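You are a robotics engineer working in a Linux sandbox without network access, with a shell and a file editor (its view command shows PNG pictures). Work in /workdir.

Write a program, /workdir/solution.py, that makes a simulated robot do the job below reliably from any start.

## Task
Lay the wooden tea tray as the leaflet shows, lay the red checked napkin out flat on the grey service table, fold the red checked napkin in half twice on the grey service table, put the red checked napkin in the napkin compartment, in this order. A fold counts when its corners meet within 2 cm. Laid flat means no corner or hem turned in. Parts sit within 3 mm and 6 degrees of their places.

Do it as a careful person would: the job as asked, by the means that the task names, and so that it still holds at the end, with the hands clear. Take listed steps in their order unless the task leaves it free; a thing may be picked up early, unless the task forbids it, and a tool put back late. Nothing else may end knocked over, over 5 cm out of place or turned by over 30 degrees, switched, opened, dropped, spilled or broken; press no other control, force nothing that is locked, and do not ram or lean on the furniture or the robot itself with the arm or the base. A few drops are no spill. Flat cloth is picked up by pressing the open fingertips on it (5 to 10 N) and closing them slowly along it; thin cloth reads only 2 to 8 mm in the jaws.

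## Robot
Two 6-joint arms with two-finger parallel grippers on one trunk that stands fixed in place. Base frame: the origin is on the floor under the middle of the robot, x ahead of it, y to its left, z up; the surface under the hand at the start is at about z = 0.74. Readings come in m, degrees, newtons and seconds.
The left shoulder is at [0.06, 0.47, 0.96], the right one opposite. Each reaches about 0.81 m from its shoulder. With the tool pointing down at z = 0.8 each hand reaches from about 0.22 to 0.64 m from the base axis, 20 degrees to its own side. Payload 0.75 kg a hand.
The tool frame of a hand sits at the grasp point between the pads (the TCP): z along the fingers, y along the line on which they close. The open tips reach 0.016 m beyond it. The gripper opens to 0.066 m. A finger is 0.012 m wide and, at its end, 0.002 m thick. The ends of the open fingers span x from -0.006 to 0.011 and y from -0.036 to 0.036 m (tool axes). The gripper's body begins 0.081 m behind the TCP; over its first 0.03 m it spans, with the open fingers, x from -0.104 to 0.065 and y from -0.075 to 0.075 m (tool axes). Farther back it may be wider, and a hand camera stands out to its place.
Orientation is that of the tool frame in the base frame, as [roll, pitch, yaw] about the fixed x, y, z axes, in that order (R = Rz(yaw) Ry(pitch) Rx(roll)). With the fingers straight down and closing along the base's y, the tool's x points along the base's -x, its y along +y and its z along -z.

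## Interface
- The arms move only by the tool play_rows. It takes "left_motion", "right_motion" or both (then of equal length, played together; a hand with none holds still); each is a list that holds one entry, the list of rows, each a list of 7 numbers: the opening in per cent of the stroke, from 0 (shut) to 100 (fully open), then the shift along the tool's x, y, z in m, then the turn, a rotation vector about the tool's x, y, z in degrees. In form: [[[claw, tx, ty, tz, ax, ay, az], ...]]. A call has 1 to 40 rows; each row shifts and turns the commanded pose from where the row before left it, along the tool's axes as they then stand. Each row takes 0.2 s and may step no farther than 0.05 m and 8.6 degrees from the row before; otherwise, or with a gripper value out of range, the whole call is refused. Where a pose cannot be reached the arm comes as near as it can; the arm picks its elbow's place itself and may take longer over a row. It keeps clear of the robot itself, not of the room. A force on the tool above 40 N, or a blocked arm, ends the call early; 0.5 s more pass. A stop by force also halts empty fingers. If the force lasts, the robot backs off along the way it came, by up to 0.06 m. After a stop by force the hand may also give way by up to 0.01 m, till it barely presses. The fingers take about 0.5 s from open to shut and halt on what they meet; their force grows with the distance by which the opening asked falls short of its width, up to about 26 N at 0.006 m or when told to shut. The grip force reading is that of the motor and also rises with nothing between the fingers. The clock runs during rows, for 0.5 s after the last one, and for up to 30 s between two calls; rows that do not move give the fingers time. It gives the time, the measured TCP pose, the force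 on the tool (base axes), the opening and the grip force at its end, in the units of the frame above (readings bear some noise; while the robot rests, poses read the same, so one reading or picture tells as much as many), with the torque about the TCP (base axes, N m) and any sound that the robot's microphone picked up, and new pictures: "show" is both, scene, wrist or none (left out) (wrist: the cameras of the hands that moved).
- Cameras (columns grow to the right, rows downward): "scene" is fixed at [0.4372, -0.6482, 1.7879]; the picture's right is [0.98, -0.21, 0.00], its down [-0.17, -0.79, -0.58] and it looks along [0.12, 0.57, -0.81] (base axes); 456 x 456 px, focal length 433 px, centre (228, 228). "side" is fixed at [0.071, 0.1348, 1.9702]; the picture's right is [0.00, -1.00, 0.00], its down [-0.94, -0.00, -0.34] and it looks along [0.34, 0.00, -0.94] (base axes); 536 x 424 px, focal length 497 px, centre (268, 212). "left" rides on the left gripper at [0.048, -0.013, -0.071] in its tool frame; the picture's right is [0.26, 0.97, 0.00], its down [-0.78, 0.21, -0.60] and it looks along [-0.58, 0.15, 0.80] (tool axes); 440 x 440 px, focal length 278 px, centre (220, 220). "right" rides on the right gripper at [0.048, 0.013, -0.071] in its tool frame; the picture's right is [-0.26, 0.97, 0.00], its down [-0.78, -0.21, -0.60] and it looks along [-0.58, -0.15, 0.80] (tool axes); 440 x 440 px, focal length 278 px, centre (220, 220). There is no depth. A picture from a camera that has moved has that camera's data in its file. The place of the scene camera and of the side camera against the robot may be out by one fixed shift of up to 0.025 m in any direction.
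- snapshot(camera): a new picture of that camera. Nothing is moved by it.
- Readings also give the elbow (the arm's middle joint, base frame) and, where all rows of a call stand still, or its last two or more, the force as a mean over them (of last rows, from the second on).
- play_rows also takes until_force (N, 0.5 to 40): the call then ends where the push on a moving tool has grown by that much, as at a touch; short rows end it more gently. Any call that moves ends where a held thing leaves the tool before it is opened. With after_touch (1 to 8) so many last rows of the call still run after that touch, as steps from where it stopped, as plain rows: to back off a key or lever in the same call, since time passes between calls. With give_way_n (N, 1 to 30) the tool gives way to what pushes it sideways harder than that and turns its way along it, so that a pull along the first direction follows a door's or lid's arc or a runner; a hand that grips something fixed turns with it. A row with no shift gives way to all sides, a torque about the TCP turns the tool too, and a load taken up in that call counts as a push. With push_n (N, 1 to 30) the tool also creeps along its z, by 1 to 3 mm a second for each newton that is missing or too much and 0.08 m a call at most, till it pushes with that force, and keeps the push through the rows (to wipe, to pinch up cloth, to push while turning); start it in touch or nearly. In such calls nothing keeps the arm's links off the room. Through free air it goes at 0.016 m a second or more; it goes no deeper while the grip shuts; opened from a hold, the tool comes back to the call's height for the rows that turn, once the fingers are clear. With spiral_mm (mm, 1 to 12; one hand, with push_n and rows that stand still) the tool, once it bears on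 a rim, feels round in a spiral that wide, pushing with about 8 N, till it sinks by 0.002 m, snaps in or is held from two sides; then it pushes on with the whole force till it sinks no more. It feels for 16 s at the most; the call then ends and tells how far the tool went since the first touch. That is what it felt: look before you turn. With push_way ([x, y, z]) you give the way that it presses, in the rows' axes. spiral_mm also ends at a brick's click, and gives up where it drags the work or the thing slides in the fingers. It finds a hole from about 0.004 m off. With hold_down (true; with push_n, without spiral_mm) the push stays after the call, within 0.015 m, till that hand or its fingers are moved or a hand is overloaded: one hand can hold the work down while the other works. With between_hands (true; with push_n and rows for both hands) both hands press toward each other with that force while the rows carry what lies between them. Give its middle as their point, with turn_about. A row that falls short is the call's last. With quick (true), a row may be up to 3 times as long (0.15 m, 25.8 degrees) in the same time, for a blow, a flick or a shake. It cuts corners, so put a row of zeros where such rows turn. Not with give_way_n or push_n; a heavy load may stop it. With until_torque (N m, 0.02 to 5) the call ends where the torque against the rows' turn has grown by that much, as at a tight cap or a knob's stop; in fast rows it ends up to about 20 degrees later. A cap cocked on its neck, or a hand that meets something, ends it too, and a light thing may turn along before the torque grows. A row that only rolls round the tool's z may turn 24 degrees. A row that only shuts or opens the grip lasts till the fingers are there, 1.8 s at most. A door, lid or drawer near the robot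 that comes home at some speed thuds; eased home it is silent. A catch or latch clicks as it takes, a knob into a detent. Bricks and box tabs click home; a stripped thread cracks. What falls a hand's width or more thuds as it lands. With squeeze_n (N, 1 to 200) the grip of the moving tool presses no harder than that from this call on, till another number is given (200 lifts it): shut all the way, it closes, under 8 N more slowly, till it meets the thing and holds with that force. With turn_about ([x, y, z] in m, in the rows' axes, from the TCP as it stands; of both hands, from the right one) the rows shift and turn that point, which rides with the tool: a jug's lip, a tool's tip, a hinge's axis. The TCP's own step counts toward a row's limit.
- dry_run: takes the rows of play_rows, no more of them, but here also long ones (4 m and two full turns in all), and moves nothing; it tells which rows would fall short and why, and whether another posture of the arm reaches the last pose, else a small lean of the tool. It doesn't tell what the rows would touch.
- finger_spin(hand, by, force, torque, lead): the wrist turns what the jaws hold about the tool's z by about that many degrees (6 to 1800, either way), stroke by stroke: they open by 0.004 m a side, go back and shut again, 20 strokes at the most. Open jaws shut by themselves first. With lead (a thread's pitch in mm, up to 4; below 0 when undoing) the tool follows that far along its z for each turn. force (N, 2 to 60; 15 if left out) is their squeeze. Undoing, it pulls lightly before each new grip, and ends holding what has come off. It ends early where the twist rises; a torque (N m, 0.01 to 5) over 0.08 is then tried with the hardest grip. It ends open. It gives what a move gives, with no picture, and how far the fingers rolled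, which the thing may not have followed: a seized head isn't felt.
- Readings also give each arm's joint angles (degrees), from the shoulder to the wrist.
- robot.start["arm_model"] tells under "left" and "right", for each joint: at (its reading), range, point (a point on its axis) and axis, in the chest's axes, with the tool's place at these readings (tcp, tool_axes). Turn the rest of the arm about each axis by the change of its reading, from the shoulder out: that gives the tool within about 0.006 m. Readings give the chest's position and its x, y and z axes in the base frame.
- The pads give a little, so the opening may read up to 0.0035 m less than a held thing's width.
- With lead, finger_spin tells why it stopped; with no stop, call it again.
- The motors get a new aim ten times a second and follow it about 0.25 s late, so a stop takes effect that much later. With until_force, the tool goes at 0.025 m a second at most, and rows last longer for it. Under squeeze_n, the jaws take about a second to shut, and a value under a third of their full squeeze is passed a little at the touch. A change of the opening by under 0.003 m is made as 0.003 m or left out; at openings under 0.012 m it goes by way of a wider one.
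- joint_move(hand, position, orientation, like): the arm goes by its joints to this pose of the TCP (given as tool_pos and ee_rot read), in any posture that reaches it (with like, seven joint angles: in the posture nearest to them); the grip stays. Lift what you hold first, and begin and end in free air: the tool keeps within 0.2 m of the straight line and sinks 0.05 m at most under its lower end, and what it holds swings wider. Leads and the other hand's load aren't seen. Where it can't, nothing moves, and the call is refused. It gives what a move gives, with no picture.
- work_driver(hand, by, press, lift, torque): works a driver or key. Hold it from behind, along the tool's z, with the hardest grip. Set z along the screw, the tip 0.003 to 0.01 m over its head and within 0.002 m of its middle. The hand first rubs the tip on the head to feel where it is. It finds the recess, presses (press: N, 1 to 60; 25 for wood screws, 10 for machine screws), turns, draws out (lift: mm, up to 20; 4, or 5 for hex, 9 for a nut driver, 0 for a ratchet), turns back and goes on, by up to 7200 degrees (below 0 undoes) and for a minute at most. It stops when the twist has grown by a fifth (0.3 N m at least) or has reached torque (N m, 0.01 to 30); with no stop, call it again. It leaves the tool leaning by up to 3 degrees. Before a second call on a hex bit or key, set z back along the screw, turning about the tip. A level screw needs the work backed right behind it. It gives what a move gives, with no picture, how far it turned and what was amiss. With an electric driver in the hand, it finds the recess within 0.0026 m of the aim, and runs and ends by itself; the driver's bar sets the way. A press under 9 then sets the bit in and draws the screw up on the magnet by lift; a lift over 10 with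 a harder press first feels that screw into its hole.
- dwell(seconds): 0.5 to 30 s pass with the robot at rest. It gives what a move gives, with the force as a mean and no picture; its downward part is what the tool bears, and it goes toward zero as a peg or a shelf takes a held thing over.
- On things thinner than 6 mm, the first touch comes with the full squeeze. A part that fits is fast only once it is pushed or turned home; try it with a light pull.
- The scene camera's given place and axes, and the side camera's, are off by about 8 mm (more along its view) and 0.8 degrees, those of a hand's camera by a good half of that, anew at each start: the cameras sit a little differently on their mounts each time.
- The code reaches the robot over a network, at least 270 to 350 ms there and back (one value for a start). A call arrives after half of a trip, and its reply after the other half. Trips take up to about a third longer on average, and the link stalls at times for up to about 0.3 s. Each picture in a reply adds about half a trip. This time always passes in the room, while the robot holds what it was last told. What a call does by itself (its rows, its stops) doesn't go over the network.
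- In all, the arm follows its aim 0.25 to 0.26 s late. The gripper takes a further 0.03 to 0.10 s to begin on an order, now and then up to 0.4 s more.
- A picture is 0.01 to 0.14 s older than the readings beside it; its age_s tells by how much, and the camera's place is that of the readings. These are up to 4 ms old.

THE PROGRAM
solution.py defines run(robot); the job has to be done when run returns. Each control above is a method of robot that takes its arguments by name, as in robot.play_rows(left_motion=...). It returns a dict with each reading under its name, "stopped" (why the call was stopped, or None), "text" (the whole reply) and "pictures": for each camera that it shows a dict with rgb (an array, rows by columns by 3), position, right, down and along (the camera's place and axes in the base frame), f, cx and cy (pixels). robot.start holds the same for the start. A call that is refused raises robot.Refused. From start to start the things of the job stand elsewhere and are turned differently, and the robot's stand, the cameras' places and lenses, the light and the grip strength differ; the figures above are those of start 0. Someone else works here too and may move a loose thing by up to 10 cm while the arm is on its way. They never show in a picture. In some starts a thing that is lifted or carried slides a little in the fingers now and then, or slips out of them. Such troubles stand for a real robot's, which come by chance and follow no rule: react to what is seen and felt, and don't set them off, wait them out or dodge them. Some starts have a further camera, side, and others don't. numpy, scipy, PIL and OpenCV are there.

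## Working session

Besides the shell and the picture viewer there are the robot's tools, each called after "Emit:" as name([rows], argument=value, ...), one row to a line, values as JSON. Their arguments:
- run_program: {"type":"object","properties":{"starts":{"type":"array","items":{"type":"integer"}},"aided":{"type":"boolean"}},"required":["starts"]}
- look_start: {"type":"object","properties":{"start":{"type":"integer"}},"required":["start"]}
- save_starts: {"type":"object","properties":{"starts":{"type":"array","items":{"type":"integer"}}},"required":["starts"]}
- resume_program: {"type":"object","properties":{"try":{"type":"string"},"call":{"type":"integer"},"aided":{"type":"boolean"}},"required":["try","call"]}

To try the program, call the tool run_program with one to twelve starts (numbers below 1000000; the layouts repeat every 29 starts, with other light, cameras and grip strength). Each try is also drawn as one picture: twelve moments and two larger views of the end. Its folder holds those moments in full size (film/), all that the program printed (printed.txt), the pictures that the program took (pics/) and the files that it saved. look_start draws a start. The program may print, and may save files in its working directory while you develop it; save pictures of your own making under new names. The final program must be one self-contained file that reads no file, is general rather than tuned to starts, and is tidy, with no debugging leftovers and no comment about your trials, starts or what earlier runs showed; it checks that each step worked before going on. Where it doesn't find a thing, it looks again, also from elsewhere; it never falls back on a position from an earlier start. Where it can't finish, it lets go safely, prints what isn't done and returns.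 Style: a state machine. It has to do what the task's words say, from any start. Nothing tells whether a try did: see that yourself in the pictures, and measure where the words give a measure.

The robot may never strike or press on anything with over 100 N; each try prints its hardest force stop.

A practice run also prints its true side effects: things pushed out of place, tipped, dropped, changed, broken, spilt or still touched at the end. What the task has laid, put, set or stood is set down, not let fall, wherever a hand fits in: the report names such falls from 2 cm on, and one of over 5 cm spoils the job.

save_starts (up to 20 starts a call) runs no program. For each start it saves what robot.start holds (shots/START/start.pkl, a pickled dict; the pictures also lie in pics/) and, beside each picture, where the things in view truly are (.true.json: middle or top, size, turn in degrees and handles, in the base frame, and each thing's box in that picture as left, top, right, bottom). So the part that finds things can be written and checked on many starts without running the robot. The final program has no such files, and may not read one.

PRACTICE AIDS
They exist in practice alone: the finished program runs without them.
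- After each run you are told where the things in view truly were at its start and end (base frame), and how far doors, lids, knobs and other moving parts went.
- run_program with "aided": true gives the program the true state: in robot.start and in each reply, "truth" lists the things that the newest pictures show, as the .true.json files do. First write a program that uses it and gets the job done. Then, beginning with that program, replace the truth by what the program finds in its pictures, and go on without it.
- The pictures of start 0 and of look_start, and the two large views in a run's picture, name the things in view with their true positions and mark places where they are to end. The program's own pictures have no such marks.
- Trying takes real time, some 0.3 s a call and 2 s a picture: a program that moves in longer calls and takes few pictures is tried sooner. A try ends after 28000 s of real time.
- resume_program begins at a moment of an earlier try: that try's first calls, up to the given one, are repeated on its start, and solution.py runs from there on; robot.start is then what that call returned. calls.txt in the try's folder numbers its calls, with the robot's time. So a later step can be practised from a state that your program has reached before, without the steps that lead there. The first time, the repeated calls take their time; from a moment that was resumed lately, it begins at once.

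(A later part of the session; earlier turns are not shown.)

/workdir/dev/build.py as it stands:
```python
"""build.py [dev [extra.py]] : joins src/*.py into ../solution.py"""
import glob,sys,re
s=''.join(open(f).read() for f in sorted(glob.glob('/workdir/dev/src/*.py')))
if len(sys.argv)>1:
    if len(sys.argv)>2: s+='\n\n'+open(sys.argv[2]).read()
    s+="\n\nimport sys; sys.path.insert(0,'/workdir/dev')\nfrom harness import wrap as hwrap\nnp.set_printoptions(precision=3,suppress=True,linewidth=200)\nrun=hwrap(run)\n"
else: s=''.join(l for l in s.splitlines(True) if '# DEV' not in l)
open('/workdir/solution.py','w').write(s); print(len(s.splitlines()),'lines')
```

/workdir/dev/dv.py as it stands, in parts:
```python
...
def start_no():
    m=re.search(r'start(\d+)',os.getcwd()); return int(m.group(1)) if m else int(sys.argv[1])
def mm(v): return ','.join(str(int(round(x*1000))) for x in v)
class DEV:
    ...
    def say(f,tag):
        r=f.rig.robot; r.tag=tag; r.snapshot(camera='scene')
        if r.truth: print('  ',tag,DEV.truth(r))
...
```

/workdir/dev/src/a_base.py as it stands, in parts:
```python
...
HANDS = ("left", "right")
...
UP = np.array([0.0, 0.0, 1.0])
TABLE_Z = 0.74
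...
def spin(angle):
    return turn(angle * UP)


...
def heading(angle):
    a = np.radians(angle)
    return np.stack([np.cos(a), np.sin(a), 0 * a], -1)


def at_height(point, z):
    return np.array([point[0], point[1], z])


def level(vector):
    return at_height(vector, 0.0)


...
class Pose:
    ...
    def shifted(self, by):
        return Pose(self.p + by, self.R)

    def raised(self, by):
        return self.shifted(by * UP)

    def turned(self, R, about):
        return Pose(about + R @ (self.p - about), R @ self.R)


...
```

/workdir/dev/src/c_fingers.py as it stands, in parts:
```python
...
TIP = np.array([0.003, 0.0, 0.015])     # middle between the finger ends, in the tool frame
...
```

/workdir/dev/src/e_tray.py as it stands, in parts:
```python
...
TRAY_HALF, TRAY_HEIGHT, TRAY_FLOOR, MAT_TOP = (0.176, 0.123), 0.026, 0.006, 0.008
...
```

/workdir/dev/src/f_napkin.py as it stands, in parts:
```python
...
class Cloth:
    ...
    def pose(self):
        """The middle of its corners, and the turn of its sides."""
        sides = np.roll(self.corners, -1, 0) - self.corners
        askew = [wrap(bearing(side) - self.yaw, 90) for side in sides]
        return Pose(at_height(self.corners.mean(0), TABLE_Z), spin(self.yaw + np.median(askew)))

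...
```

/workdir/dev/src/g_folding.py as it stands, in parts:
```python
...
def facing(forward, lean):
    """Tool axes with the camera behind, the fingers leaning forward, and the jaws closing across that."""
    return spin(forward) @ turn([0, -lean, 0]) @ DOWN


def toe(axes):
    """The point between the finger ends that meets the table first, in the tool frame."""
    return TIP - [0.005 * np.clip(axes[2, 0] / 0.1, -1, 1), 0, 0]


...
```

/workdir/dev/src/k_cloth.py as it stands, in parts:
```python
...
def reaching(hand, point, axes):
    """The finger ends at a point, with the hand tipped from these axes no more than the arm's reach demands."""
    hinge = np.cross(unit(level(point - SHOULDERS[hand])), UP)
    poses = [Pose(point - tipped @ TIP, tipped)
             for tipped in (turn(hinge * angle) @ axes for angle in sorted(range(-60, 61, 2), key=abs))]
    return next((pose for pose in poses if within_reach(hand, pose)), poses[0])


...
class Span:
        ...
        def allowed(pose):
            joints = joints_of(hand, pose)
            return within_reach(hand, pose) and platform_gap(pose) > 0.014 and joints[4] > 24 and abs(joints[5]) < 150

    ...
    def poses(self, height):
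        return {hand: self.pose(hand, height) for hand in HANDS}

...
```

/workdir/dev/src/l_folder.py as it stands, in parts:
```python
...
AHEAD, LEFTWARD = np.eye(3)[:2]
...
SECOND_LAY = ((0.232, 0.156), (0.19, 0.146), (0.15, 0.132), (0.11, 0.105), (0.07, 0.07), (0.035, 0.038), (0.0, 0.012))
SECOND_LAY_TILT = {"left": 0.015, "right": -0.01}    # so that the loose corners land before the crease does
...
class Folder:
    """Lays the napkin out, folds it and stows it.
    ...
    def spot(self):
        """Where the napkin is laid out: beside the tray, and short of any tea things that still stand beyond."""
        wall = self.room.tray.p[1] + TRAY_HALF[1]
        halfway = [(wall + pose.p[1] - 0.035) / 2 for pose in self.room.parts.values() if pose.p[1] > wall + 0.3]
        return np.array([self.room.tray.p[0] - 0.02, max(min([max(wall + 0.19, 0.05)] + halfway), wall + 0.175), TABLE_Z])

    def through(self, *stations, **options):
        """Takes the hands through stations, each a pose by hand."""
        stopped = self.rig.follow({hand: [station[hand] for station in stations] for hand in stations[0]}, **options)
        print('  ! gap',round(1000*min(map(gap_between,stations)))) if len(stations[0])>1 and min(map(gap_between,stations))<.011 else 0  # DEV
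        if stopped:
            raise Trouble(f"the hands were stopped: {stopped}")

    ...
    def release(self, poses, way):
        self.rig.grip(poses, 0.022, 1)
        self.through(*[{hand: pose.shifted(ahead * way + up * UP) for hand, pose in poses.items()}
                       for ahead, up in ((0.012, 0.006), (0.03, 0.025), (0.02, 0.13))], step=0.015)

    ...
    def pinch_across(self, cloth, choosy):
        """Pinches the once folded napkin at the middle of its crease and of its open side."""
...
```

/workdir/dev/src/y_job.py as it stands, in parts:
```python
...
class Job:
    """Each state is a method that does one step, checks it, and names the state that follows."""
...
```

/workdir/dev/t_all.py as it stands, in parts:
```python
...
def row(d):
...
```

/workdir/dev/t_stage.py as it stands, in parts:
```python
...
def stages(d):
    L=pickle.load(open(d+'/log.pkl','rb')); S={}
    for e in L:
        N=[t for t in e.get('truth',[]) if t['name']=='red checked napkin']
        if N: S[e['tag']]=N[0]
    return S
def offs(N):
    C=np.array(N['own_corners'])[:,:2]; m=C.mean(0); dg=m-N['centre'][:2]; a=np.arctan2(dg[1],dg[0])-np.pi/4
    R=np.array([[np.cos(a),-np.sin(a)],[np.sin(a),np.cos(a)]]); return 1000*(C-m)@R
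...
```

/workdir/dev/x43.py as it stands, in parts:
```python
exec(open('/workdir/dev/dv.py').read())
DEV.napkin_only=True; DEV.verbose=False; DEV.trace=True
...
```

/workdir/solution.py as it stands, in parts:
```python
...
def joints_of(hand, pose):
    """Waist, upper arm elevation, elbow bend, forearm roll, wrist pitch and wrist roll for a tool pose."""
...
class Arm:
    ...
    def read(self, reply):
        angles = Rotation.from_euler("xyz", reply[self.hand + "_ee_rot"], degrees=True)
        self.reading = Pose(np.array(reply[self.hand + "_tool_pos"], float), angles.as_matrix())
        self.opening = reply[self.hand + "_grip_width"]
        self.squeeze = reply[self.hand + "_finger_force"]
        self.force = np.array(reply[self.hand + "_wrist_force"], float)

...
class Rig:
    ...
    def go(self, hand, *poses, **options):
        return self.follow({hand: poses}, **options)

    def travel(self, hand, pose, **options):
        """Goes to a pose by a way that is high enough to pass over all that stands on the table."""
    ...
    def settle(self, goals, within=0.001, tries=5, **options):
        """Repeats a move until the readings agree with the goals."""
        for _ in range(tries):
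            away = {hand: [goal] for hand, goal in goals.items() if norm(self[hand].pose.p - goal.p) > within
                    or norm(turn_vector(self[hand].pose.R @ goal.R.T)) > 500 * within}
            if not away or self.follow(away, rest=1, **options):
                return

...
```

```bash
cd /workdir/dev; cp old/src_041/l_folder.py src/l_folder.py; cat > x44.py <<'E'
exec(open('/workdir/dev/dv.py').read())
DEV.napkin_only=True; DEV.verbose=False; DEV.trace=False
STARTS=[203,207,210,212,217,218,221,224,230,213,204,206]
K=STARTS.index(start_no())
V=[dict(roll=35),dict(yaw=12),dict(yaw=-12),dict(side=.035)][K%4]
print('V',V)
SECOND_LAY_ROLL={"left":V.get('roll',-5),"right":-25}
_land=land
def land(rig,goals,push,across,miss,allowed):
    if allowed['left']<.002 and 'yaw' in V:
        g=goals['left']; goals=dict(goals,left=g.turned(spin(V['yaw']),g(toe(g.R))))
    return _land(rig,goals,push,across,miss,allowed)
def fold_again(self, cloth, choosy):
    span = self.pinch_across(cloth, choosy and 'yaw' not in V)
    side=V.get('side',0)
    end = replace(span, centre=np.array([np.clip(self.spot[0] - 0.048, 0.32, 0.335), 0.07+side, 0]), bearing=90, length=span.length + 0.002)
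    swing = level(end.centre + 0.225 * AHEAD - span.centre)
    self.through(*[replace(span, centre=span.centre + share * swing, length=span.length + 0.002 * share,
                           bearing=span.bearing + share * (90 - span.bearing)).poses(0.18) for share in (0, 0.25, 0.5, 0.75)], step=0.025)
    stations = [{hand: replace(end, centre=end.centre + back * AHEAD-side*LEFTWARD*np.clip(1-back/.07,0,1))
                 .pose(hand, height + SECOND_LAY_TILT[hand] * min(back / 0.11, 1), SECOND_LAY_ROLL[hand] * (min(0.5 + k / 8, 1) if SECOND_LAY_ROLL[hand]<0 else min(k/5,1)))
                 for hand in HANDS} for k, (back, height) in enumerate(SECOND_LAY)]
    print('   rolls',[[round(np.degrees(np.arcsin(-st[h].R[0,2]))) for h in HANDS] for st in stations],np.round(joints_of('left',stations[-1]['left'])))
    self.through({hand: pose.raised(0.016) for hand, pose in stations[0].items()}, stations[0], step=0.025, rest=2)
    self.through(*stations[1:], step=0.045, rest=1)
    print('   held w',*[round(self.rig[h].opening*1e4) for h in HANDS])
    self.release(stations[-1], -AHEAD)
    self.through({hand: stations[-1][hand].shifted(np.array([0.03, s * 0.12, 0.2])) for hand, s in zip(HANDS, (1, -1))}, step=0.045)
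    self.near = at_height(end.centre + 0.075 * AHEAD-side*LEFTWARD, TABLE_Z)
Folder.fold_again=fold_again
def finish(self):
    rig,f,c=self.rig,self.folder,self.cloth
    if self.steps_done<4: return 'done'
    A,B=heading(c.yaw),heading(c.yaw+90); floor=TABLE_Z+TRAY_FLOOR
    acts=[('crease14',-.05,.04,.014),('crease8',-.05,.04,.008),('corner6',.045,.04,.006),('mid3',0.0,.03,.003)]
    acts=acts[K//4:]+acts[:K//4]
    for name,a,b,h in acts:
        P=at_height(c.centre+a*A+b*B,floor+h); ax=facing(c.yaw,0)
        at=lambda d,u: reaching('right',P+d*A+u*UP,ax)
        rig.travel('right',at(0,.04),opening=.045); rig.settle({'right':at(0,.025)},within=.0015,tries=2)
        rig.go('right',at(0,0),step=.008,rest=1); z0=rig['right'].pose(TIP)[2]-floor
        rig.go('right',at(.010,0),step=.004,rest=1); z1=rig['right'].pose(TIP)[2]-floor; d1=(rig['right'].pose(TIP)-P)@A
        rig.go('right',at(.010,.02),at(.01,.1),step=.015)
        print('  z',mm([z0,z1,d1])); DEV.say(f,name)
    return 'done'
Job.finish=finish
E
python3 build.py dev x44.py
```

```text
2052 lines
```

Emit:
run_program(starts=[203,207,210,212,217,218,221,224,230,213,204,206], aided=true)

```text
start 203: the program ran to its end; ended at 266 s after 112 calls; force stops 0; side effects: none; picture: runs/044_start203/film.png
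truly, at the start (base frame, m): small steel teapot middle [0.478, 0.561, 0.78], turned -167.0 degrees; tea infuser middle [0.414, 0.401, 0.764], turned 21.0 degrees; teapot lid middle [0.389, 0.273, 0.755], turned -89.0 degrees; clay cup middle [0.594, 0.275, 0.771], turned 3.0 degrees; red checked napkin middle [0.438, 0.042, 0.74], its own corners [[0.287, 0.223, 0.741], [0.26, -0.099, 0.741], [0.582, -0.131, 0.741], [0.608, 0.191, 0.741]], 100% lying open; grey service table top [0.57, 0.09, 0.74], turned -90.0 degrees; napkin compartment top [0.369, -0.255, 0.746], turned -90.0 degrees; wooden tea tray middle [0.438, -0.255, 0.753], turned -90.0 degrees
truly, at the end (base frame, m): small steel teapot middle [0.478, 0.561, 0.78], turned -167.0 degrees; tea infuser middle [0.414, 0.401, 0.764], turned 21.0 degrees; teapot lid middle [0.389, 0.273, 0.755], turned -89.0 degrees; clay cup middle [0.594, 0.275, 0.771], turned 3.0 degrees; red checked napkin middle [0.364, -0.266, 0.75], its own corners [[0.442, -0.192, 0.747], [0.436, -0.189, 0.749], [0.436, -0.19, 0.748], [0.436, -0.188, 0.747]], 26% lying open; grey service table top [0.57, 0.09, 0.74], turned -90.0 degrees; napkin compartment top [0.369, -0.255, 0.746], turned -90.0 degrees; wooden tea tray middle [0.438, -0.255, 0.753], turned -90.0 degrees; tea tray leaflet middle [0.749, -0.118, 0.873], turned -97.0 degrees
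V {'roll': 35}
Done. | real 711

start 207: the program ran to its end; ended at 281 s after 120 calls; force stops 0; side effects: none; picture: runs/044_start207/film.png
truly, at the start (base frame, m): small steel teapot middle [0.674, 0.226, 0.78], turned 164.0 degrees; tea infuser middle [0.432, 0.202, 0.764], turned 110.0 degrees; teapot lid middle [0.312, 0.279, 0.755], turned -58.0 degrees; clay cup middle [0.292, 0.39, 0.771], turned -156.0 degrees; red checked napkin middle [0.374, 0.016, 0.74], its own corners [[0.199, 0.174, 0.741], [0.218, -0.148, 0.741], [0.541, -0.136, 0.741], [0.522, 0.187, 0.741]], 100% lying open; grey service table top [0.52, 0.04, 0.74], turned -90.0 degrees; napkin compartment top [0.319, -0.305, 0.746], turned -90.0 degrees; wooden tea tray middle [0.388, -0.305, 0.753], turned -90.0 degrees; tea tray leaflet middle [0.714, -0.095, 0.873], turned -101.0 degrees
truly, at the end (base frame, m): small steel teapot middle [0.674, 0.226, 0.78], turned 164.0 degrees; tea infuser middle [0.515, 0.2, 0.764], turned 104.0 degrees; teapot lid middle [0.312, 0.279, 0.755], turned -58.0 degrees; clay cup middle [0.292, 0.39, 0.771], turned -156.0 degrees; red checked napkin middle [0.329, -0.309, 0.749], its own corners [[0.41, -0.235, 0.747], [0.408, -0.238, 0.75], [0.404, -0.232, 0.748], [0.405, -0.232, 0.747]], 27% lying open; grey service table top [0.52, 0.04, 0.74], turned -90.0 degrees; napkin compartment top [0.319, -0.305, 0.746], turned -90.0 degrees; wooden tea tray middle [0.388, -0.305, 0.753], turned -90.0 degrees; tea tray leaflet middle [0.714, -0.095, 0.873], turned -101.0 degrees
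V {'yaw': 12}
Done. | real 742

start 210: the program ran to its end; ended at 272 s after 122 calls; force stops 0; side effects: none; picture: runs/044_start210/film.png
truly, at the start (base frame, m): small steel teapot middle [0.444, 0.266, 0.78], turned -73.0 degrees; tea infuser middle [0.314, 0.29, 0.764], turned 110.0 degrees; teapot lid middle [0.454, 0.403, 0.755], turned -89.0 degrees; clay cup middle [0.693, 0.258, 0.771], turned 122.0 degrees; red checked napkin middle [0.438, 0.034, 0.74], its own corners [[0.239, 0.162, 0.741], [0.31, -0.154, 0.741], [0.626, -0.089, 0.741], [0.555, 0.226, 0.741]], 100% lying open; grey service table top [0.52, 0.04, 0.74], turned -90.0 degrees; napkin compartment top [0.319, -0.305, 0.746], turned -90.0 degrees; wooden tea tray middle [0.388, -0.305, 0.753], turned -90.0 degrees; tea tray leaflet middle [0.751, -0.067, 0.873], turned -90.0 degrees
truly, at the end (base frame, m): small steel teapot middle [0.458, 0.263, 0.78], turned -49.0 degrees; tea infuser middle [0.314, 0.29, 0.764], turned 110.0 degrees; teapot lid middle [0.454, 0.403, 0.755], turned -89.0 degrees; clay cup middle [0.693, 0.258, 0.771], turned 122.0 degrees; red checked napkin middle [0.325, -0.312, 0.75], its own corners [[0.404, -0.232, 0.747], [0.404, -0.237, 0.75], [0.399, -0.237, 0.749], [0.391, -0.232, 0.748]], 26% lying open; grey service table top [0.52, 0.04, 0.74], turned -90.0 degrees; napkin compartment top [0.319, -0.305, 0.746], turned -90.0 degrees; wooden tea tray middle [0.388, -0.305, 0.753], turned -90.0 degrees
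V {'yaw': -12}
Done. | real 726

start 212: the program ran to its end; ended at 277 s after 118 calls; force stops 0; side effects: none; picture: runs/044_start212/film.png
truly, at the start (base frame, m): small steel teapot middle [0.533, 0.534, 0.78], turned -125.0 degrees; tea infuser middle [0.425, 0.307, 0.764], turned 35.0 degrees; teapot lid middle [0.285, 0.337, 0.755], turned 0.0 degrees; clay cup middle [0.36, 0.516, 0.771], turned 153.0 degrees; red checked napkin middle [0.439, 0.065, 0.74], its own corners [[0.236, 0.186, 0.741], [0.317, -0.126, 0.741], [0.631, -0.052, 0.741], [0.55, 0.261, 0.741]], 100% lying open; grey service table top [0.57, 0.09, 0.74], turned -90.0 degrees; napkin compartment top [0.369, -0.255, 0.746], turned -90.0 degrees; wooden tea tray middle [0.438, -0.255, 0.753], turned -90.0 degrees
truly, at the end (base frame, m): small steel teapot middle [0.533, 0.534, 0.78], turned -125.0 degrees; tea infuser middle [0.425, 0.307, 0.764], turned 35.0 degrees; teapot lid middle [0.285, 0.337, 0.755], turned 0.0 degrees; clay cup middle [0.36, 0.516, 0.771], turned 153.0 degrees; red checked napkin middle [0.367, -0.258, 0.752], its own corners [[0.437, -0.19, 0.747], [0.455, -0.187, 0.748], [0.445, -0.184, 0.749], [0.441, -0.186, 0.748]], 26% lying open; grey service table top [0.57, 0.09, 0.74], turned -90.0 degrees; napkin compartment top [0.369, -0.255, 0.746], turned -90.0 degrees; wooden tea tray middle [0.438, -0.255, 0.753], turned -90.0 degrees; tea tray leaflet middle [0.774, -0.092, 0.873], turned -92.0 degrees
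V {'side': 0.035}
Done. | real 759

start 217: the program ran to its end; ended at 297 s after 129 calls; force stops 0; side effects: none; picture: runs/044_start217/film.png
truly, at the start (base frame, m): small steel teapot middle [0.459, 0.448, 0.78], turned -82.0 degrees; tea infuser middle [0.294, 0.391, 0.764], turned 102.0 degrees; teapot lid middle [0.433, 0.311, 0.755], turned 35.0 degrees; clay cup middle [0.323, 0.486, 0.771], turned -23.0 degrees; red checked napkin middle [0.386, 0.087, 0.74], its own corners [[0.193, 0.219, 0.729], [0.252, -0.097, 0.741], [0.57, -0.041, 0.741], [0.509, 0.276, 0.741]], 100% lying open; grey service table top [0.57, 0.09, 0.74], turned -90.0 degrees; napkin compartment top [0.369, -0.255, 0.746], turned -90.0 degrees; wooden tea tray middle [0.438, -0.255, 0.753], turned -90.0 degrees; tea tray leaflet middle [0.756, -0.062, 0.873], turned -95.0 degrees
truly, at the end (base frame, m): small steel teapot middle [0.459, 0.448, 0.78], turned -82.0 degrees; tea infuser middle [0.294, 0.391, 0.764], turned 102.0 degrees; teapot lid middle [0.433, 0.311, 0.755], turned 35.0 degrees; clay cup middle [0.323, 0.486, 0.771], turned -23.0 degrees; red checked napkin middle [0.377, -0.263, 0.751], its own corners [[0.45, -0.188, 0.747], [0.462, -0.192, 0.748], [0.456, -0.186, 0.748], [0.444, -0.186, 0.747]], 26% lying open; grey service table top [0.57, 0.09, 0.74], turned -90.0 degrees; napkin compartment top [0.369, -0.255, 0.746], turned -90.0 degrees; wooden tea tray middle [0.438, -0.255, 0.753], turned -90.0 degrees; tea tray leaflet middle [0.756, -0.062, 0.873], turned -95.0 degrees
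V {'roll': 35}
Done. | real 863

start 218: the program ran to its end; ended at 338 s after 145 calls; force stops 0; side effects: none; picture: runs/044_start218/film.png
truly, at the start (base frame, m): small steel teapot middle [0.591, 0.38, 0.78], turned -140.0 degrees; tea infuser middle [0.345, 0.328, 0.764], turned -103.0 degrees; teapot lid middle [0.457, 0.404, 0.755], turned -177.0 degrees; clay cup middle [0.439, 0.546, 0.771], turned 44.0 degrees; red checked napkin middle [0.467, 0.069, 0.74], its own corners [[0.267, 0.196, 0.741], [0.339, -0.119, 0.741], [0.655, -0.053, 0.746], [0.583, 0.262, 0.741]], 100% lying open; grey service table top [0.57, 0.09, 0.74], turned -90.0 degrees; napkin compartment top [0.369, -0.255, 0.746], turned -90.0 degrees; wooden tea tray middle [0.438, -0.255, 0.753], turned -90.0 degrees
truly, at the end (base frame, m): small steel teapot middle [0.591, 0.38, 0.78], turned -140.0 degrees; tea infuser middle [0.345, 0.328, 0.764], turned -103.0 degrees; teapot lid middle [0.457, 0.404, 0.755], turned -177.0 degrees; clay cup middle [0.439, 0.546, 0.771], turned 44.0 degrees; red checked napkin middle [0.372, -0.261, 0.75], its own corners [[0.45, -0.182, 0.747], [0.466, -0.206, 0.747], [0.444, -0.184, 0.749], [0.443, -0.184, 0.748]], 27% lying open; grey service table top [0.57, 0.09, 0.74], turned -90.0 degrees; napkin compartment top [0.369, -0.255, 0.746], turned -90.0 degrees; wooden tea tray middle [0.438, -0.255, 0.753], turned -90.0 degrees; tea tray leaflet middle [0.745, -0.227, 0.873], turned -87.0 degrees
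V {'yaw': 12}
Done. | real 981

start 221: the program ran to its end; ended at 193 s after 83 calls; force stops 0; side effects: none; picture: runs/044_start221/film.png
truly, at the start (base frame, m): small steel teapot middle [0.497, 0.481, 0.78], turned 83.0 degrees; tea infuser middle [0.475, 0.278, 0.764], turned 87.0 degrees; teapot lid middle [0.439, 0.614, 0.755], turned -130.0 degrees; clay cup middle [0.295, 0.311, 0.771], turned -60.0 degrees; red checked napkin middle [0.394, 0.062, 0.74], its own corners [[0.315, 0.284, 0.741], [0.189, -0.007, 0.715], [0.465, -0.132, 0.771], [0.604, 0.142, 0.741]], 100% lying open; grey service table top [0.57, 0.09, 0.74], turned -90.0 degrees; napkin compartment top [0.369, -0.255, 0.746], turned -90.0 degrees; wooden tea tray middle [0.438, -0.255, 0.753], turned -90.0 degrees
truly, at the end (base frame, m): small steel teapot middle [0.497, 0.481, 0.78], turned 83.0 degrees; tea infuser middle [0.475, 0.278, 0.764], turned 87.0 degrees; teapot lid middle [0.439, 0.614, 0.755], turned -130.0 degrees; clay cup middle [0.295, 0.311, 0.771], turned -60.0 degrees; red checked napkin middle [0.384, 0.067, 0.755], its own corners [[0.297, 0.064, 0.741], [0.32, 0.057, 0.743], [0.32, 0.057, 0.742], [0.314, 0.064, 0.741]], 20% lying open; grey service table top [0.57, 0.09, 0.74], turned -90.0 degrees; napkin compartment top [0.369, -0.255, 0.746], turned -90.0 degrees; wooden tea tray middle [0.438, -0.255, 0.753], turned -90.0 degrees
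V {'yaw': -12}
Not done: fold the napkin twice; put the napkin in its compartment | real 411

start 224: the program ran to its end; ended at 286 s after 120 calls; force stops 0; side effects: none; picture: runs/044_start224/film.png
truly, at the start (base frame, m): small steel teapot middle [0.551, 0.509, 0.78], turned -7.0 degrees; tea infuser middle [0.471, 0.34, 0.764], turned 47.0 degrees; teapot lid middle [0.632, 0.29, 0.755], turned 68.0 degrees; clay cup middle [0.289, 0.48, 0.771], turned 123.0 degrees; red checked napkin middle [0.452, 0.127, 0.74], its own corners [[0.279, 0.287, 0.741], [0.294, -0.035, 0.741], [0.617, -0.027, 0.741], [0.602, 0.296, 0.741]], 100% lying open; grey service table top [0.57, 0.09, 0.74], turned -90.0 degrees; napkin compartment top [0.369, -0.255, 0.746], turned -90.0 degrees; wooden tea tray middle [0.438, -0.255, 0.753], turned -90.0 degrees
truly, at the end (base frame, m): small steel teapot middle [0.551, 0.509, 0.78], turned -7.0 degrees; tea infuser middle [0.471, 0.34, 0.764], turned 47.0 degrees; teapot lid middle [0.632, 0.29, 0.755], turned 68.0 degrees; clay cup middle [0.289, 0.48, 0.771], turned 123.0 degrees; red checked napkin middle [0.364, -0.259, 0.752], its own corners [[0.428, -0.181, 0.747], [0.439, -0.182, 0.749], [0.44, -0.182, 0.748], [0.435, -0.183, 0.747]], 25% lying open; grey service table top [0.57, 0.09, 0.74], turned -90.0 degrees; napkin compartment top [0.369, -0.255, 0.746], turned -90.0 degrees; wooden tea tray middle [0.438, -0.255, 0.753], turned -90.0 degrees
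V {'side': 0.035}
Done. | real 756

start 230: the program ran to its end; ended at 379 s after 171 calls; force stops 0; side effects: none; picture: runs/044_start230/film.png
truly, at the start (base frame, m): small steel teapot middle [0.645, 0.434, 0.78], turned -173.0 degrees; tea infuser middle [0.492, 0.446, 0.764], turned -17.0 degrees; teapot lid middle [0.299, 0.42, 0.755], turned -92.0 degrees; clay cup middle [0.571, 0.315, 0.771], turned 63.0 degrees; red checked napkin middle [0.411, 0.093, 0.74], its own corners [[0.216, 0.228, 0.741], [0.276, -0.09, 0.741], [0.595, -0.036, 0.741], [0.535, 0.281, 0.741]], 100% lying open; grey service table top [0.57, 0.09, 0.74], turned -90.0 degrees; napkin compartment top [0.369, -0.255, 0.746], turned -90.0 degrees; wooden tea tray middle [0.438, -0.255, 0.753], turned -90.0 degrees
truly, at the end (base frame, m): small steel teapot middle [0.645, 0.434, 0.78], turned -173.0 degrees; tea infuser middle [0.492, 0.446, 0.764], turned -17.0 degrees; teapot lid middle [0.299, 0.42, 0.755], turned -92.0 degrees; clay cup middle [0.571, 0.315, 0.771], turned 63.0 degrees; red checked napkin middle [0.377, -0.259, 0.75], its own corners [[0.455, -0.181, 0.747], [0.443, -0.183, 0.75], [0.446, -0.182, 0.749], [0.459, -0.183, 0.747]], 27% lying open; grey service table top [0.57, 0.09, 0.74], turned -90.0 degrees; napkin compartment top [0.369, -0.255, 0.746], turned -90.0 degrees; wooden tea tray middle [0.438, -0.255, 0.753], turned -90.0 degrees
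V {'roll': 35}
Done. | real 1127

start 213: the program ran to its end; ended at 354 s after 153 calls; force stops 0; side effects: none; picture: runs/044_start213/film.png
truly, at the start (base frame, m): small steel teapot middle [0.668, 0.233, 0.78], turned 18.0 degrees; tea infuser middle [0.474, 0.214, 0.764], turned -36.0 degrees; teapot lid middle [0.388, 0.38, 0.755], turned 98.0 degrees; clay cup middle [0.506, 0.352, 0.771], turned -106.0 degrees; red checked napkin middle [0.382, -0.008, 0.74], its own corners [[0.198, 0.141, 0.741], [0.233, -0.18, 0.741], [0.555, -0.151, 0.741], [0.52, 0.17, 0.741]], 100% lying open; grey service table top [0.52, 0.04, 0.74], turned -90.0 degrees; napkin compartment top [0.319, -0.305, 0.746], turned -90.0 degrees; wooden tea tray middle [0.388, -0.305, 0.753], turned -90.0 degrees
truly, at the end (base frame, m): small steel teapot middle [0.668, 0.233, 0.78], turned 18.0 degrees; tea infuser middle [0.515, 0.216, 0.764], turned -42.0 degrees; teapot lid middle [0.388, 0.38, 0.755], turned 98.0 degrees; clay cup middle [0.506, 0.352, 0.771], turned -106.0 degrees; red checked napkin middle [0.311, -0.317, 0.75], its own corners [[0.376, -0.229, 0.747], [0.386, -0.238, 0.747], [0.378, -0.226, 0.747], [0.358, -0.236, 0.748]], 27% lying open; grey service table top [0.52, 0.04, 0.74], turned -90.0 degrees; napkin compartment top [0.319, -0.305, 0.746], turned -90.0 degrees; wooden tea tray middle [0.388, -0.305, 0.753], turned -90.0 degrees
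V {'yaw': 12}
Done. | real 1017

start 204: the program ran to its end; ended at 263 s after 120 calls; force stops 0; side effects: none; picture: runs/044_start204/film.png
truly, at the start (base frame, m): small steel teapot middle [0.582, 0.383, 0.78], turned -118.0 degrees; tea infuser middle [0.389, 0.274, 0.764], turned -2.0 degrees; teapot lid middle [0.504, 0.215, 0.755], turned 153.0 degrees; clay cup middle [0.332, 0.457, 0.771], turned 33.0 degrees; red checked napkin middle [0.413, 0.005, 0.74], its own corners [[0.242, 0.167, 0.741], [0.253, -0.156, 0.741], [0.576, -0.151, 0.741], [0.564, 0.172, 0.741]], 100% lying open; grey service table top [0.57, 0.04, 0.74], turned -90.0 degrees; napkin compartment top [0.369, -0.305, 0.746], turned -90.0 degrees; wooden tea tray middle [0.438, -0.305, 0.753], turned -90.0 degrees
truly, at the end (base frame, m): small steel teapot middle [0.582, 0.383, 0.78], turned -118.0 degrees; tea infuser middle [0.389, 0.274, 0.764], turned -2.0 degrees; teapot lid middle [0.504, 0.215, 0.755], turned 153.0 degrees; clay cup middle [0.332, 0.457, 0.771], turned 33.0 degrees; red checked napkin middle [0.373, -0.313, 0.751], its own corners [[0.437, -0.235, 0.747], [0.447, -0.231, 0.748], [0.448, -0.231, 0.747], [0.431, -0.233, 0.747]], 25% lying open; grey service table top [0.57, 0.04, 0.74], turned -90.0 degrees; napkin compartment top [0.369, -0.305, 0.746], turned -90.0 degrees; wooden tea tray middle [0.438, -0.305, 0.753], turned -90.0 degrees; tea tray leaflet middle [0.753, -0.142, 0.873], turned -94.0 degrees
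V {'yaw': -12}
Done. | real 793

start 206: the program ran to its end; ended at 297 s after 140 calls; force stops 0; side effects: none; picture: runs/044_start206/film.png
truly, at the start (base frame, m): small steel teapot middle [0.762, 0.454, 0.78], turned 132.0 degrees; tea infuser middle [0.436, 0.349, 0.764], turned -46.0 degrees; teapot lid middle [0.539, 0.218, 0.755], turned -156.0 degrees; clay cup middle [0.579, 0.334, 0.771], turned -178.0 degrees; red checked napkin middle [0.46, 0.023, 0.74], its own corners [[0.298, 0.195, 0.741], [0.291, -0.128, 0.741], [0.613, -0.142, 0.741], [0.621, 0.181, 0.741]], 100% lying open; grey service table top [0.62, 0.04, 0.74], turned -90.0 degrees; napkin compartment top [0.419, -0.305, 0.746], turned -90.0 degrees
truly, at the end (base frame, m): small steel teapot middle [0.762, 0.454, 0.78], turned 132.0 degrees; tea infuser middle [0.436, 0.349, 0.764], turned -46.0 degrees; teapot lid middle [0.539, 0.218, 0.755], turned -156.0 degrees; clay cup middle [0.579, 0.334, 0.771], turned -178.0 degrees; red checked napkin middle [0.416, -0.315, 0.75], its own corners [[0.483, -0.24, 0.747], [0.489, -0.234, 0.749], [0.491, -0.235, 0.749], [0.487, -0.24, 0.748]], 26% lying open; grey service table top [0.62, 0.04, 0.74], turned -90.0 degrees; napkin compartment top [0.419, -0.305, 0.746], turned -90.0 degrees; wooden tea tray middle [0.488, -0.305, 0.753], turned -90.0 degrees
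V {'side': 0.035}
Done. | real 828
```

```bash
cd /workdir/dev; cat > t44.py <<'E'
import sys,glob,re
from t_all import *
o=[0,3,2,1]
for s in [203,217,230,207,218,213,210,221,204,212,224,206]:
    d=f'/workdir/runs/044_start{s}'; out=open(d+'/out.txt').read(); r=row(d); S=stages(d)
    print(s,re.findall(r'V (.*)',out)[0],'F1',f(r['f1']),'|',' '.join(re.findall(r'(?:shut w|held w) \S+ \S+',out)[-2:]),re.findall(r'^[a-z_]+: .{20}',out,re.M))
    for k in ('table','tray'):
        if k in r: print('   %8s a'%k,f(r[k][o,0]),' b',f(r[k][o,1]),' M%3.0f'%r[k+'m'])
    if 'tray' in r:
        prev=r['tray']; t='      '; pc=np.array(S['check_napkin']['centre'])
        for z,name in re.findall(r'  z (\S+)\n\s+(\w+) T',out):
            O=offs(S[name]); c=np.array(S[name]['centre']); t+=' | %s z%s da %s db01 %.0f c%.0f'%(name,z.split(',')[0],f((O-prev)[o,0]),(O-prev)[0,1]-(O-prev)[1,1],1000*(c-pc)[0]); prev=O; pc=c
        print(t)
E
python3 t44.py; grep rolls /workdir/runs/044_start203/out.txt
```

```text
   rolls [[-7, -28], [5, -17], [14, -18], [21, -21], [28, -24], [34, -24], [34, -18]] [ -37.   31.   70.  -29.   76. -116.]Traceback (most recent call last):
  File "/workdir/dev/t44.py", line 6, in <module>
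    print(s,re.findall(r'V (.*)',out)[0],'F1',f(r['f1']),'|',' '.join(re.findall(r'(?:shut w|held w) \S+ \S+',out)[-2:]),re.findall(r'^[a-z_]+: .{20}',out,re.M))
            ~~~~~~~~~~~~~~~~~~~~~~~~~^^^
IndexError: list index out of range
```

```bash
cd /workdir/dev; sed -i "s/re.findall(r'V (.\*)',out)\[0\]/['roll35','yaw+12','yaw-12','side'][[203,207,210,212,217,218,221,224,230,213,204,206].index(s)%4]/" t44.py; python3 t44.py
```

```text
203 roll35 F1  -9   6  -2   6 | shut w 32 47 held w 14 40 []
      table a   2  -3   3  -2  b  -6   1   3   2  M  9
       tray a   7  -0  -2  -4  b  -1   2  -1   0  M 11
       | crease14 z15 da   0   0   0   0 db01 0 c0 | crease8 z8 da  -1  -1   0   1 db01 -1 c1 | corner6 z5 da  -1  -1   1   1 db01 -1 c5 | mid3 z4 da   0   0   0   0 db01 0 c0
217 roll35 F1 -13   4   3   3 | shut w 64 28 held w 18 24 []
      table a  -4  -9   8   4  b  -7  -1   5   4  M 18
       tray a   3  -4   9  -8  b  -2   1   0   1  M 17
       | crease8 z9 da  -2  -2  -2   6 db01 1 c1 | corner6 z8 da  -4  -3  -4  11 db01 5 c2 | mid3 z4 da   0   0   0   0 db01 0 c0 | crease14 z15 da   0   0   0   0 db01 0 c0
230 roll35 F1  -8   4  -1   5 | shut w 18 46 held w 18 42 ["fold_again: a pinch hasn't taken"]
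      table a   3   9  -2 -10  b  -4   0   2   1  M 19
       tray a   7   9  -5 -12  b   1  -1  -0   0  M 21
       | corner6 z5 da  -3  -1  -0   5 db01 1 c3 | mid3 z3 da   0  -0   0  -0 db01 -0 c0 | crease14 z15 da   0   0   0  -1 db01 -0 c0 | crease8 z7 da   0   0   0   0 db01 0 c0
207 yaw+12 F1  -5   5  -1   6 | shut w 34 47 held w 19 43 []
      table a   1  -2  -0   2  b  -3   0   3  -1  M  6
       tray a   4  -0  -1  -3  b  -1   2   2  -4  M  8
       | crease14 z15 da  -0   0   0  -0 db01 -0 c0 | crease8 z8 da  -1  -1  -1   2 db01 -1 c0 | corner6 z6 da  -0  -1  -1   2 db01 1 c4 | mid3 z4 da   0   0   0   0 db01 0 c0
218 yaw+12 F1  -9   3   1   6 | shut w 47 42 held w 23 23 ["fold_again: a pinch hasn't taken"]
      table a   2  -6  -5   9  b  -4   1   7  -5  M 19
       tray a   3  -5  -6   8  b   6   4   4 -14  M 22
       | crease8 z8 da  -1  -1  -1   2 db01 -0 c0 | corner6 z5 da  -3  -2  -0   6 db01 3 c2 | mid3 z4 da   0   0   0   0 db01 0 c0 | crease14 z14 da   0   0   0   0 db01 0 c0
213 yaw+12 F1  -8   2  -1   4 | shut w 51 42 held w 18 39 []
      table a  -1 -14   8   7  b  -5   0   4   1  M 22
       tray a   4 -15   6   4  b   3  -1   6  -7  M 22
       | corner6 z6 da  -2  -2  -2   6 db01 0 c2 | mid3 z4 da   0   0   0   0 db01 0 c0 | crease14 z14 da   0   0   0   0 db01 0 c0 | crease8 z7 da   0   0   0   0 db01 0 c0
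210 yaw-12 F1  -5   5   1   6 | shut w 19 24 held w 19 24 []
      table a   1  -8   7  -0  b  -3   1  -1   3  M 15
       tray a   6  -6   2  -2  b   2   2  -3  -0  M 12
       | crease14 z14 da   0   0   0   0 db01 0 c0 | crease8 z10 da   0   0   0   0 db01 0 c0 | corner6 z5 da  -2  -3  -2   6 db01 3 c1 | mid3 z3 da   0   0   0   0 db01 0 c0
221 yaw-12 F1  -7   7  -2   5 | shut w 44 37 held w 17 37 ["check_second_fold: the napkin doesn't l", "check_second_fold: the napkin doesn't l", "check_second_fold: the napkin doesn't l"]
      table a  14   1  -8  -8  b   7  -3  -2  -2  M 24
204 yaw-12 F1  -8   5  -2   5 | shut w 28 38 held w 18 24 []
      table a  -4  -4  10  -2  b  -7  -2   2   7  M 17
       tray a  -2  -8   8   2  b  -2  -1   1   2  M 16
       | corner6 z5 da  -2  -2  -1   5 db01 2 c3 | mid3 z4 da  -0  -0  -0   1 db01 0 c0 | crease14 z13 da   0   0   0  -1 db01 -0 c0 | crease8 z8 da   0   0   0   0 db01 0 c0
212 side F1  -7   1   0   5 | shut w 26 45 held w 16 37 []
      table a  -6   4   4  -2  b  -7   1   4   2  M 14
       tray a  -2   1   1  -1  b  -4  -0   2   3  M  7
       | crease14 z14 da   0   0  -0  -0 db01 -0 c-1 | crease8 z8 da  -3  -3   2   5 db01 2 c3 | corner6 z5 da  -2  -2  -3   7 db01 2 c1 | mid3 z5 da   0   0   0   0 db01 0 c0
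224 side F1  -4   5  -2   7 | shut w 35 21 held w 16 18 []
      table a  -4   6   7  -8  b  -5  -6   4   8  M 20
       tray a  -3   4   5  -6  b   2  -0  -1  -1  M 11
       | crease8 z8 da  -1  -1  -0   2 db01 -2 c0 | corner6 z6 da  -4  -4   0   8 db01 0 c3 | mid3 z4 da   0   0   0   0 db01 0 c0 | crease14 z13 da   0   0   0   0 db01 0 c0
206 side F1  -5   6   1   5 | shut w 18 22 held w 18 22 []
      table a  -8  -1   5   3  b  -3  -2   4   1  M 15
       tray a  -4  -0   4   1  b  -3  -3   2   4  M 10
       | corner6 z6 da  -0  -0  -0   1 db01 1 c1 | mid3 z4 da   0   0   0   0 db01 0 c0 | crease14 z14 da   0   0   0   0 db01 0 c0 | crease8 z8 da   0   0   0   0 db01 0 c0
```

```bash
cd /workdir/dev; cat > t_reg2.py <<'E'
import sys,glob,re
from t_all import *
o=[0,3,2,1]; X=[];Y=[];T=[];N=[]
for run in ('034','035','036','037','038','040','041','043'):
    for d in sorted(glob.glob(f'/workdir/runs/{run}_start*')):
        out=open(d+'/out.txt').read(); r=row(d)
        if 'table' not in r or 'f1' not in r or 'tray' not in r or r['tablem']>60 or r['traym']>60 or 'lower layer' in out: continue
        w=re.findall(r'shut w (\d+) (\d+)',out); 
        if not w: continue
        redo=len(re.findall(r'^fold_again',out,re.M)); al=re.findall(r'along (\S+) (\S+)',out)
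        wl,wr=map(int,w[-1]); X.append([1,r['f1'][0]+7,r['f1'][2],(r['f1'][1]+r['f1'][3])/2-5,wl>29,wr<30,redo>0]); Y.append(r['table'][o].T.ravel()); T.append(r['tray'][o].T.ravel()); N.append((d[-12:],r['tablem'],r['traym']))
X=np.array(X,float);Y=np.array(Y);T=np.array(T); np.set_printoptions(precision=1,suppress=True,linewidth=160); print(len(X))
for Z in (Y,T):
    B=np.linalg.lstsq(X,Z,rcond=None)[0]; R=Z-X@B
    for nm,b in zip(('const','f1L','f1R','y','wl>29','wr<30','redo'),B): print('%7s'%nm,b)
    print('  resid',R.std(0))
M=np.array([n[1:] for n in N])
for nm,m in (('neat',(X[:,4]==0)&(X[:,5]==0)&(X[:,6]==0)),('wl',(X[:,4]==1)&(X[:,5]==0)&(X[:,6]==0)),('wr',(X[:,4]==0)&(X[:,5]==1)&(X[:,6]==0)),('both',(X[:,4]==1)&(X[:,5]==1)&(X[:,6]==0)),('redo',X[:,6]==1)):
    print(nm,m.sum(),'table',np.sort(M[m,0]).round().astype(int),'\n      tray',np.sort(M[m,1]).round().astype(int)); print('    mean',T[m].mean(0),'sd',T[m].std(0))
E
python3 t_reg2.py
```

```text
80
  const [ 1.3 -0.1  2.2 -3.4 -5.3  0.1  4.1  1.2]
    f1L [-0.4  0.2  0.5 -0.2 -0.3  0.1 -0.1  0.2]
    f1R [-0.  -0.2  0.5 -0.3 -0.   0.  -0.   0. ]
      y [ 0.4  0.2 -0.5 -0.2  0.2 -0.8  0.8 -0.2]
  wl>29 [-0.1 -2.9  1.4  1.6 -0.2  0.   0.9 -0.8]
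  wr<30 [-2.5  2.3  1.7 -1.5  0.8 -0.7 -1.1  0.9]
   redo [-1.2 -4.6 -0.2  6.   2.2  0.1  1.5 -3.8]
  resid [5.5 4.  4.1 3.8 2.5 3.4 3.5 3. ]
  const [ 5.9  0.5 -1.3 -5.1 -0.1  1.6  1.5 -3. ]
    f1L [-0.4 -0.   0.5 -0.1 -0.2  0.  -0.2  0.3]
    f1R [ 0.1 -0.1  0.4 -0.3 -0.2  0.3  0.1 -0.2]
      y [ 0.7  0.2 -0.5 -0.3 -0.1 -0.5  0.9 -0.3]
  wl>29 [-1.2 -2.5  2.   1.8 -1.7 -1.1  1.2  1.5]
  wr<30 [-4.8  1.4  2.6  0.9  0.3 -0.5 -0.9  1.1]
   redo [-0.4 -3.5  0.2  3.7  0.8 -0.1  1.8 -2.5]
  resid [5.6 3.8 4.4 3.8 2.7 3.6 3.9 3.6]
neat 35 table [ 8  8  9  9  9  9 10 10 10 11 11 11 11 11 11 11 12 12 12 12 12 12 13 13 13 13 14 14 14 15 15 16 21 22 42] 
      tray [ 4  6  7  9  9  9 11 12 12 13 13 13 13 14 14 14 14 15 15 15 15 16 16 16 16 16 17 18 18 19 19 21 21 22 41]
    mean [ 6.6  0.6 -2.2 -5.   0.1  0.7  2.1 -2.9] sd [3.4 2.9 3.2 2.6 1.8 4.1 3.7 3.2]
wl 15 table [ 8  9 10 10 10 12 13 16 16 17 20 24 24 29 36] 
      tray [ 5  6  7  8  9 10 12 13 14 17 17 21 22 28 35]
    mean [ 3.9 -1.7  1.1 -3.3 -1.7  0.6  2.1 -1.1] sd [5.  3.8 5.7 3.3 2.6 5.  5.  2.7]
wr 13 table [ 9 11 14 15 15 15 16 16 17 17 26 30 43] 
      tray [ 7  9 12 13 13 13 17 18 18 22 25 28 40]
    mean [-0.2  2.3  1.6 -3.8  0.   1.5  0.4 -2. ] sd [10.5  3.8  5.3  5.6  3.7  2.   2.8  4.7]
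both 3 table [ 8 10 13] 
      tray [ 8 10 15]
    mean [ 4.1 -2.6  1.1 -2.6 -1.5 -0.1  0.9  0.7] sd [0.8 4.4 1.1 2.8 3.1 1.1 1.8 2.5]
redo 14 table [ 5  9 11 14 15 15 16 18 18 22 22 27 36 45] 
      tray [ 7  8 12 12 13 14 17 19 19 21 23 28 31 42]
    mean [ 4.2 -3.2 -0.4 -0.6  0.5  0.9  3.3 -4.7] sd [5.8 5.4 6.9 5.2 4.1 4.  6.5 4.8]
```

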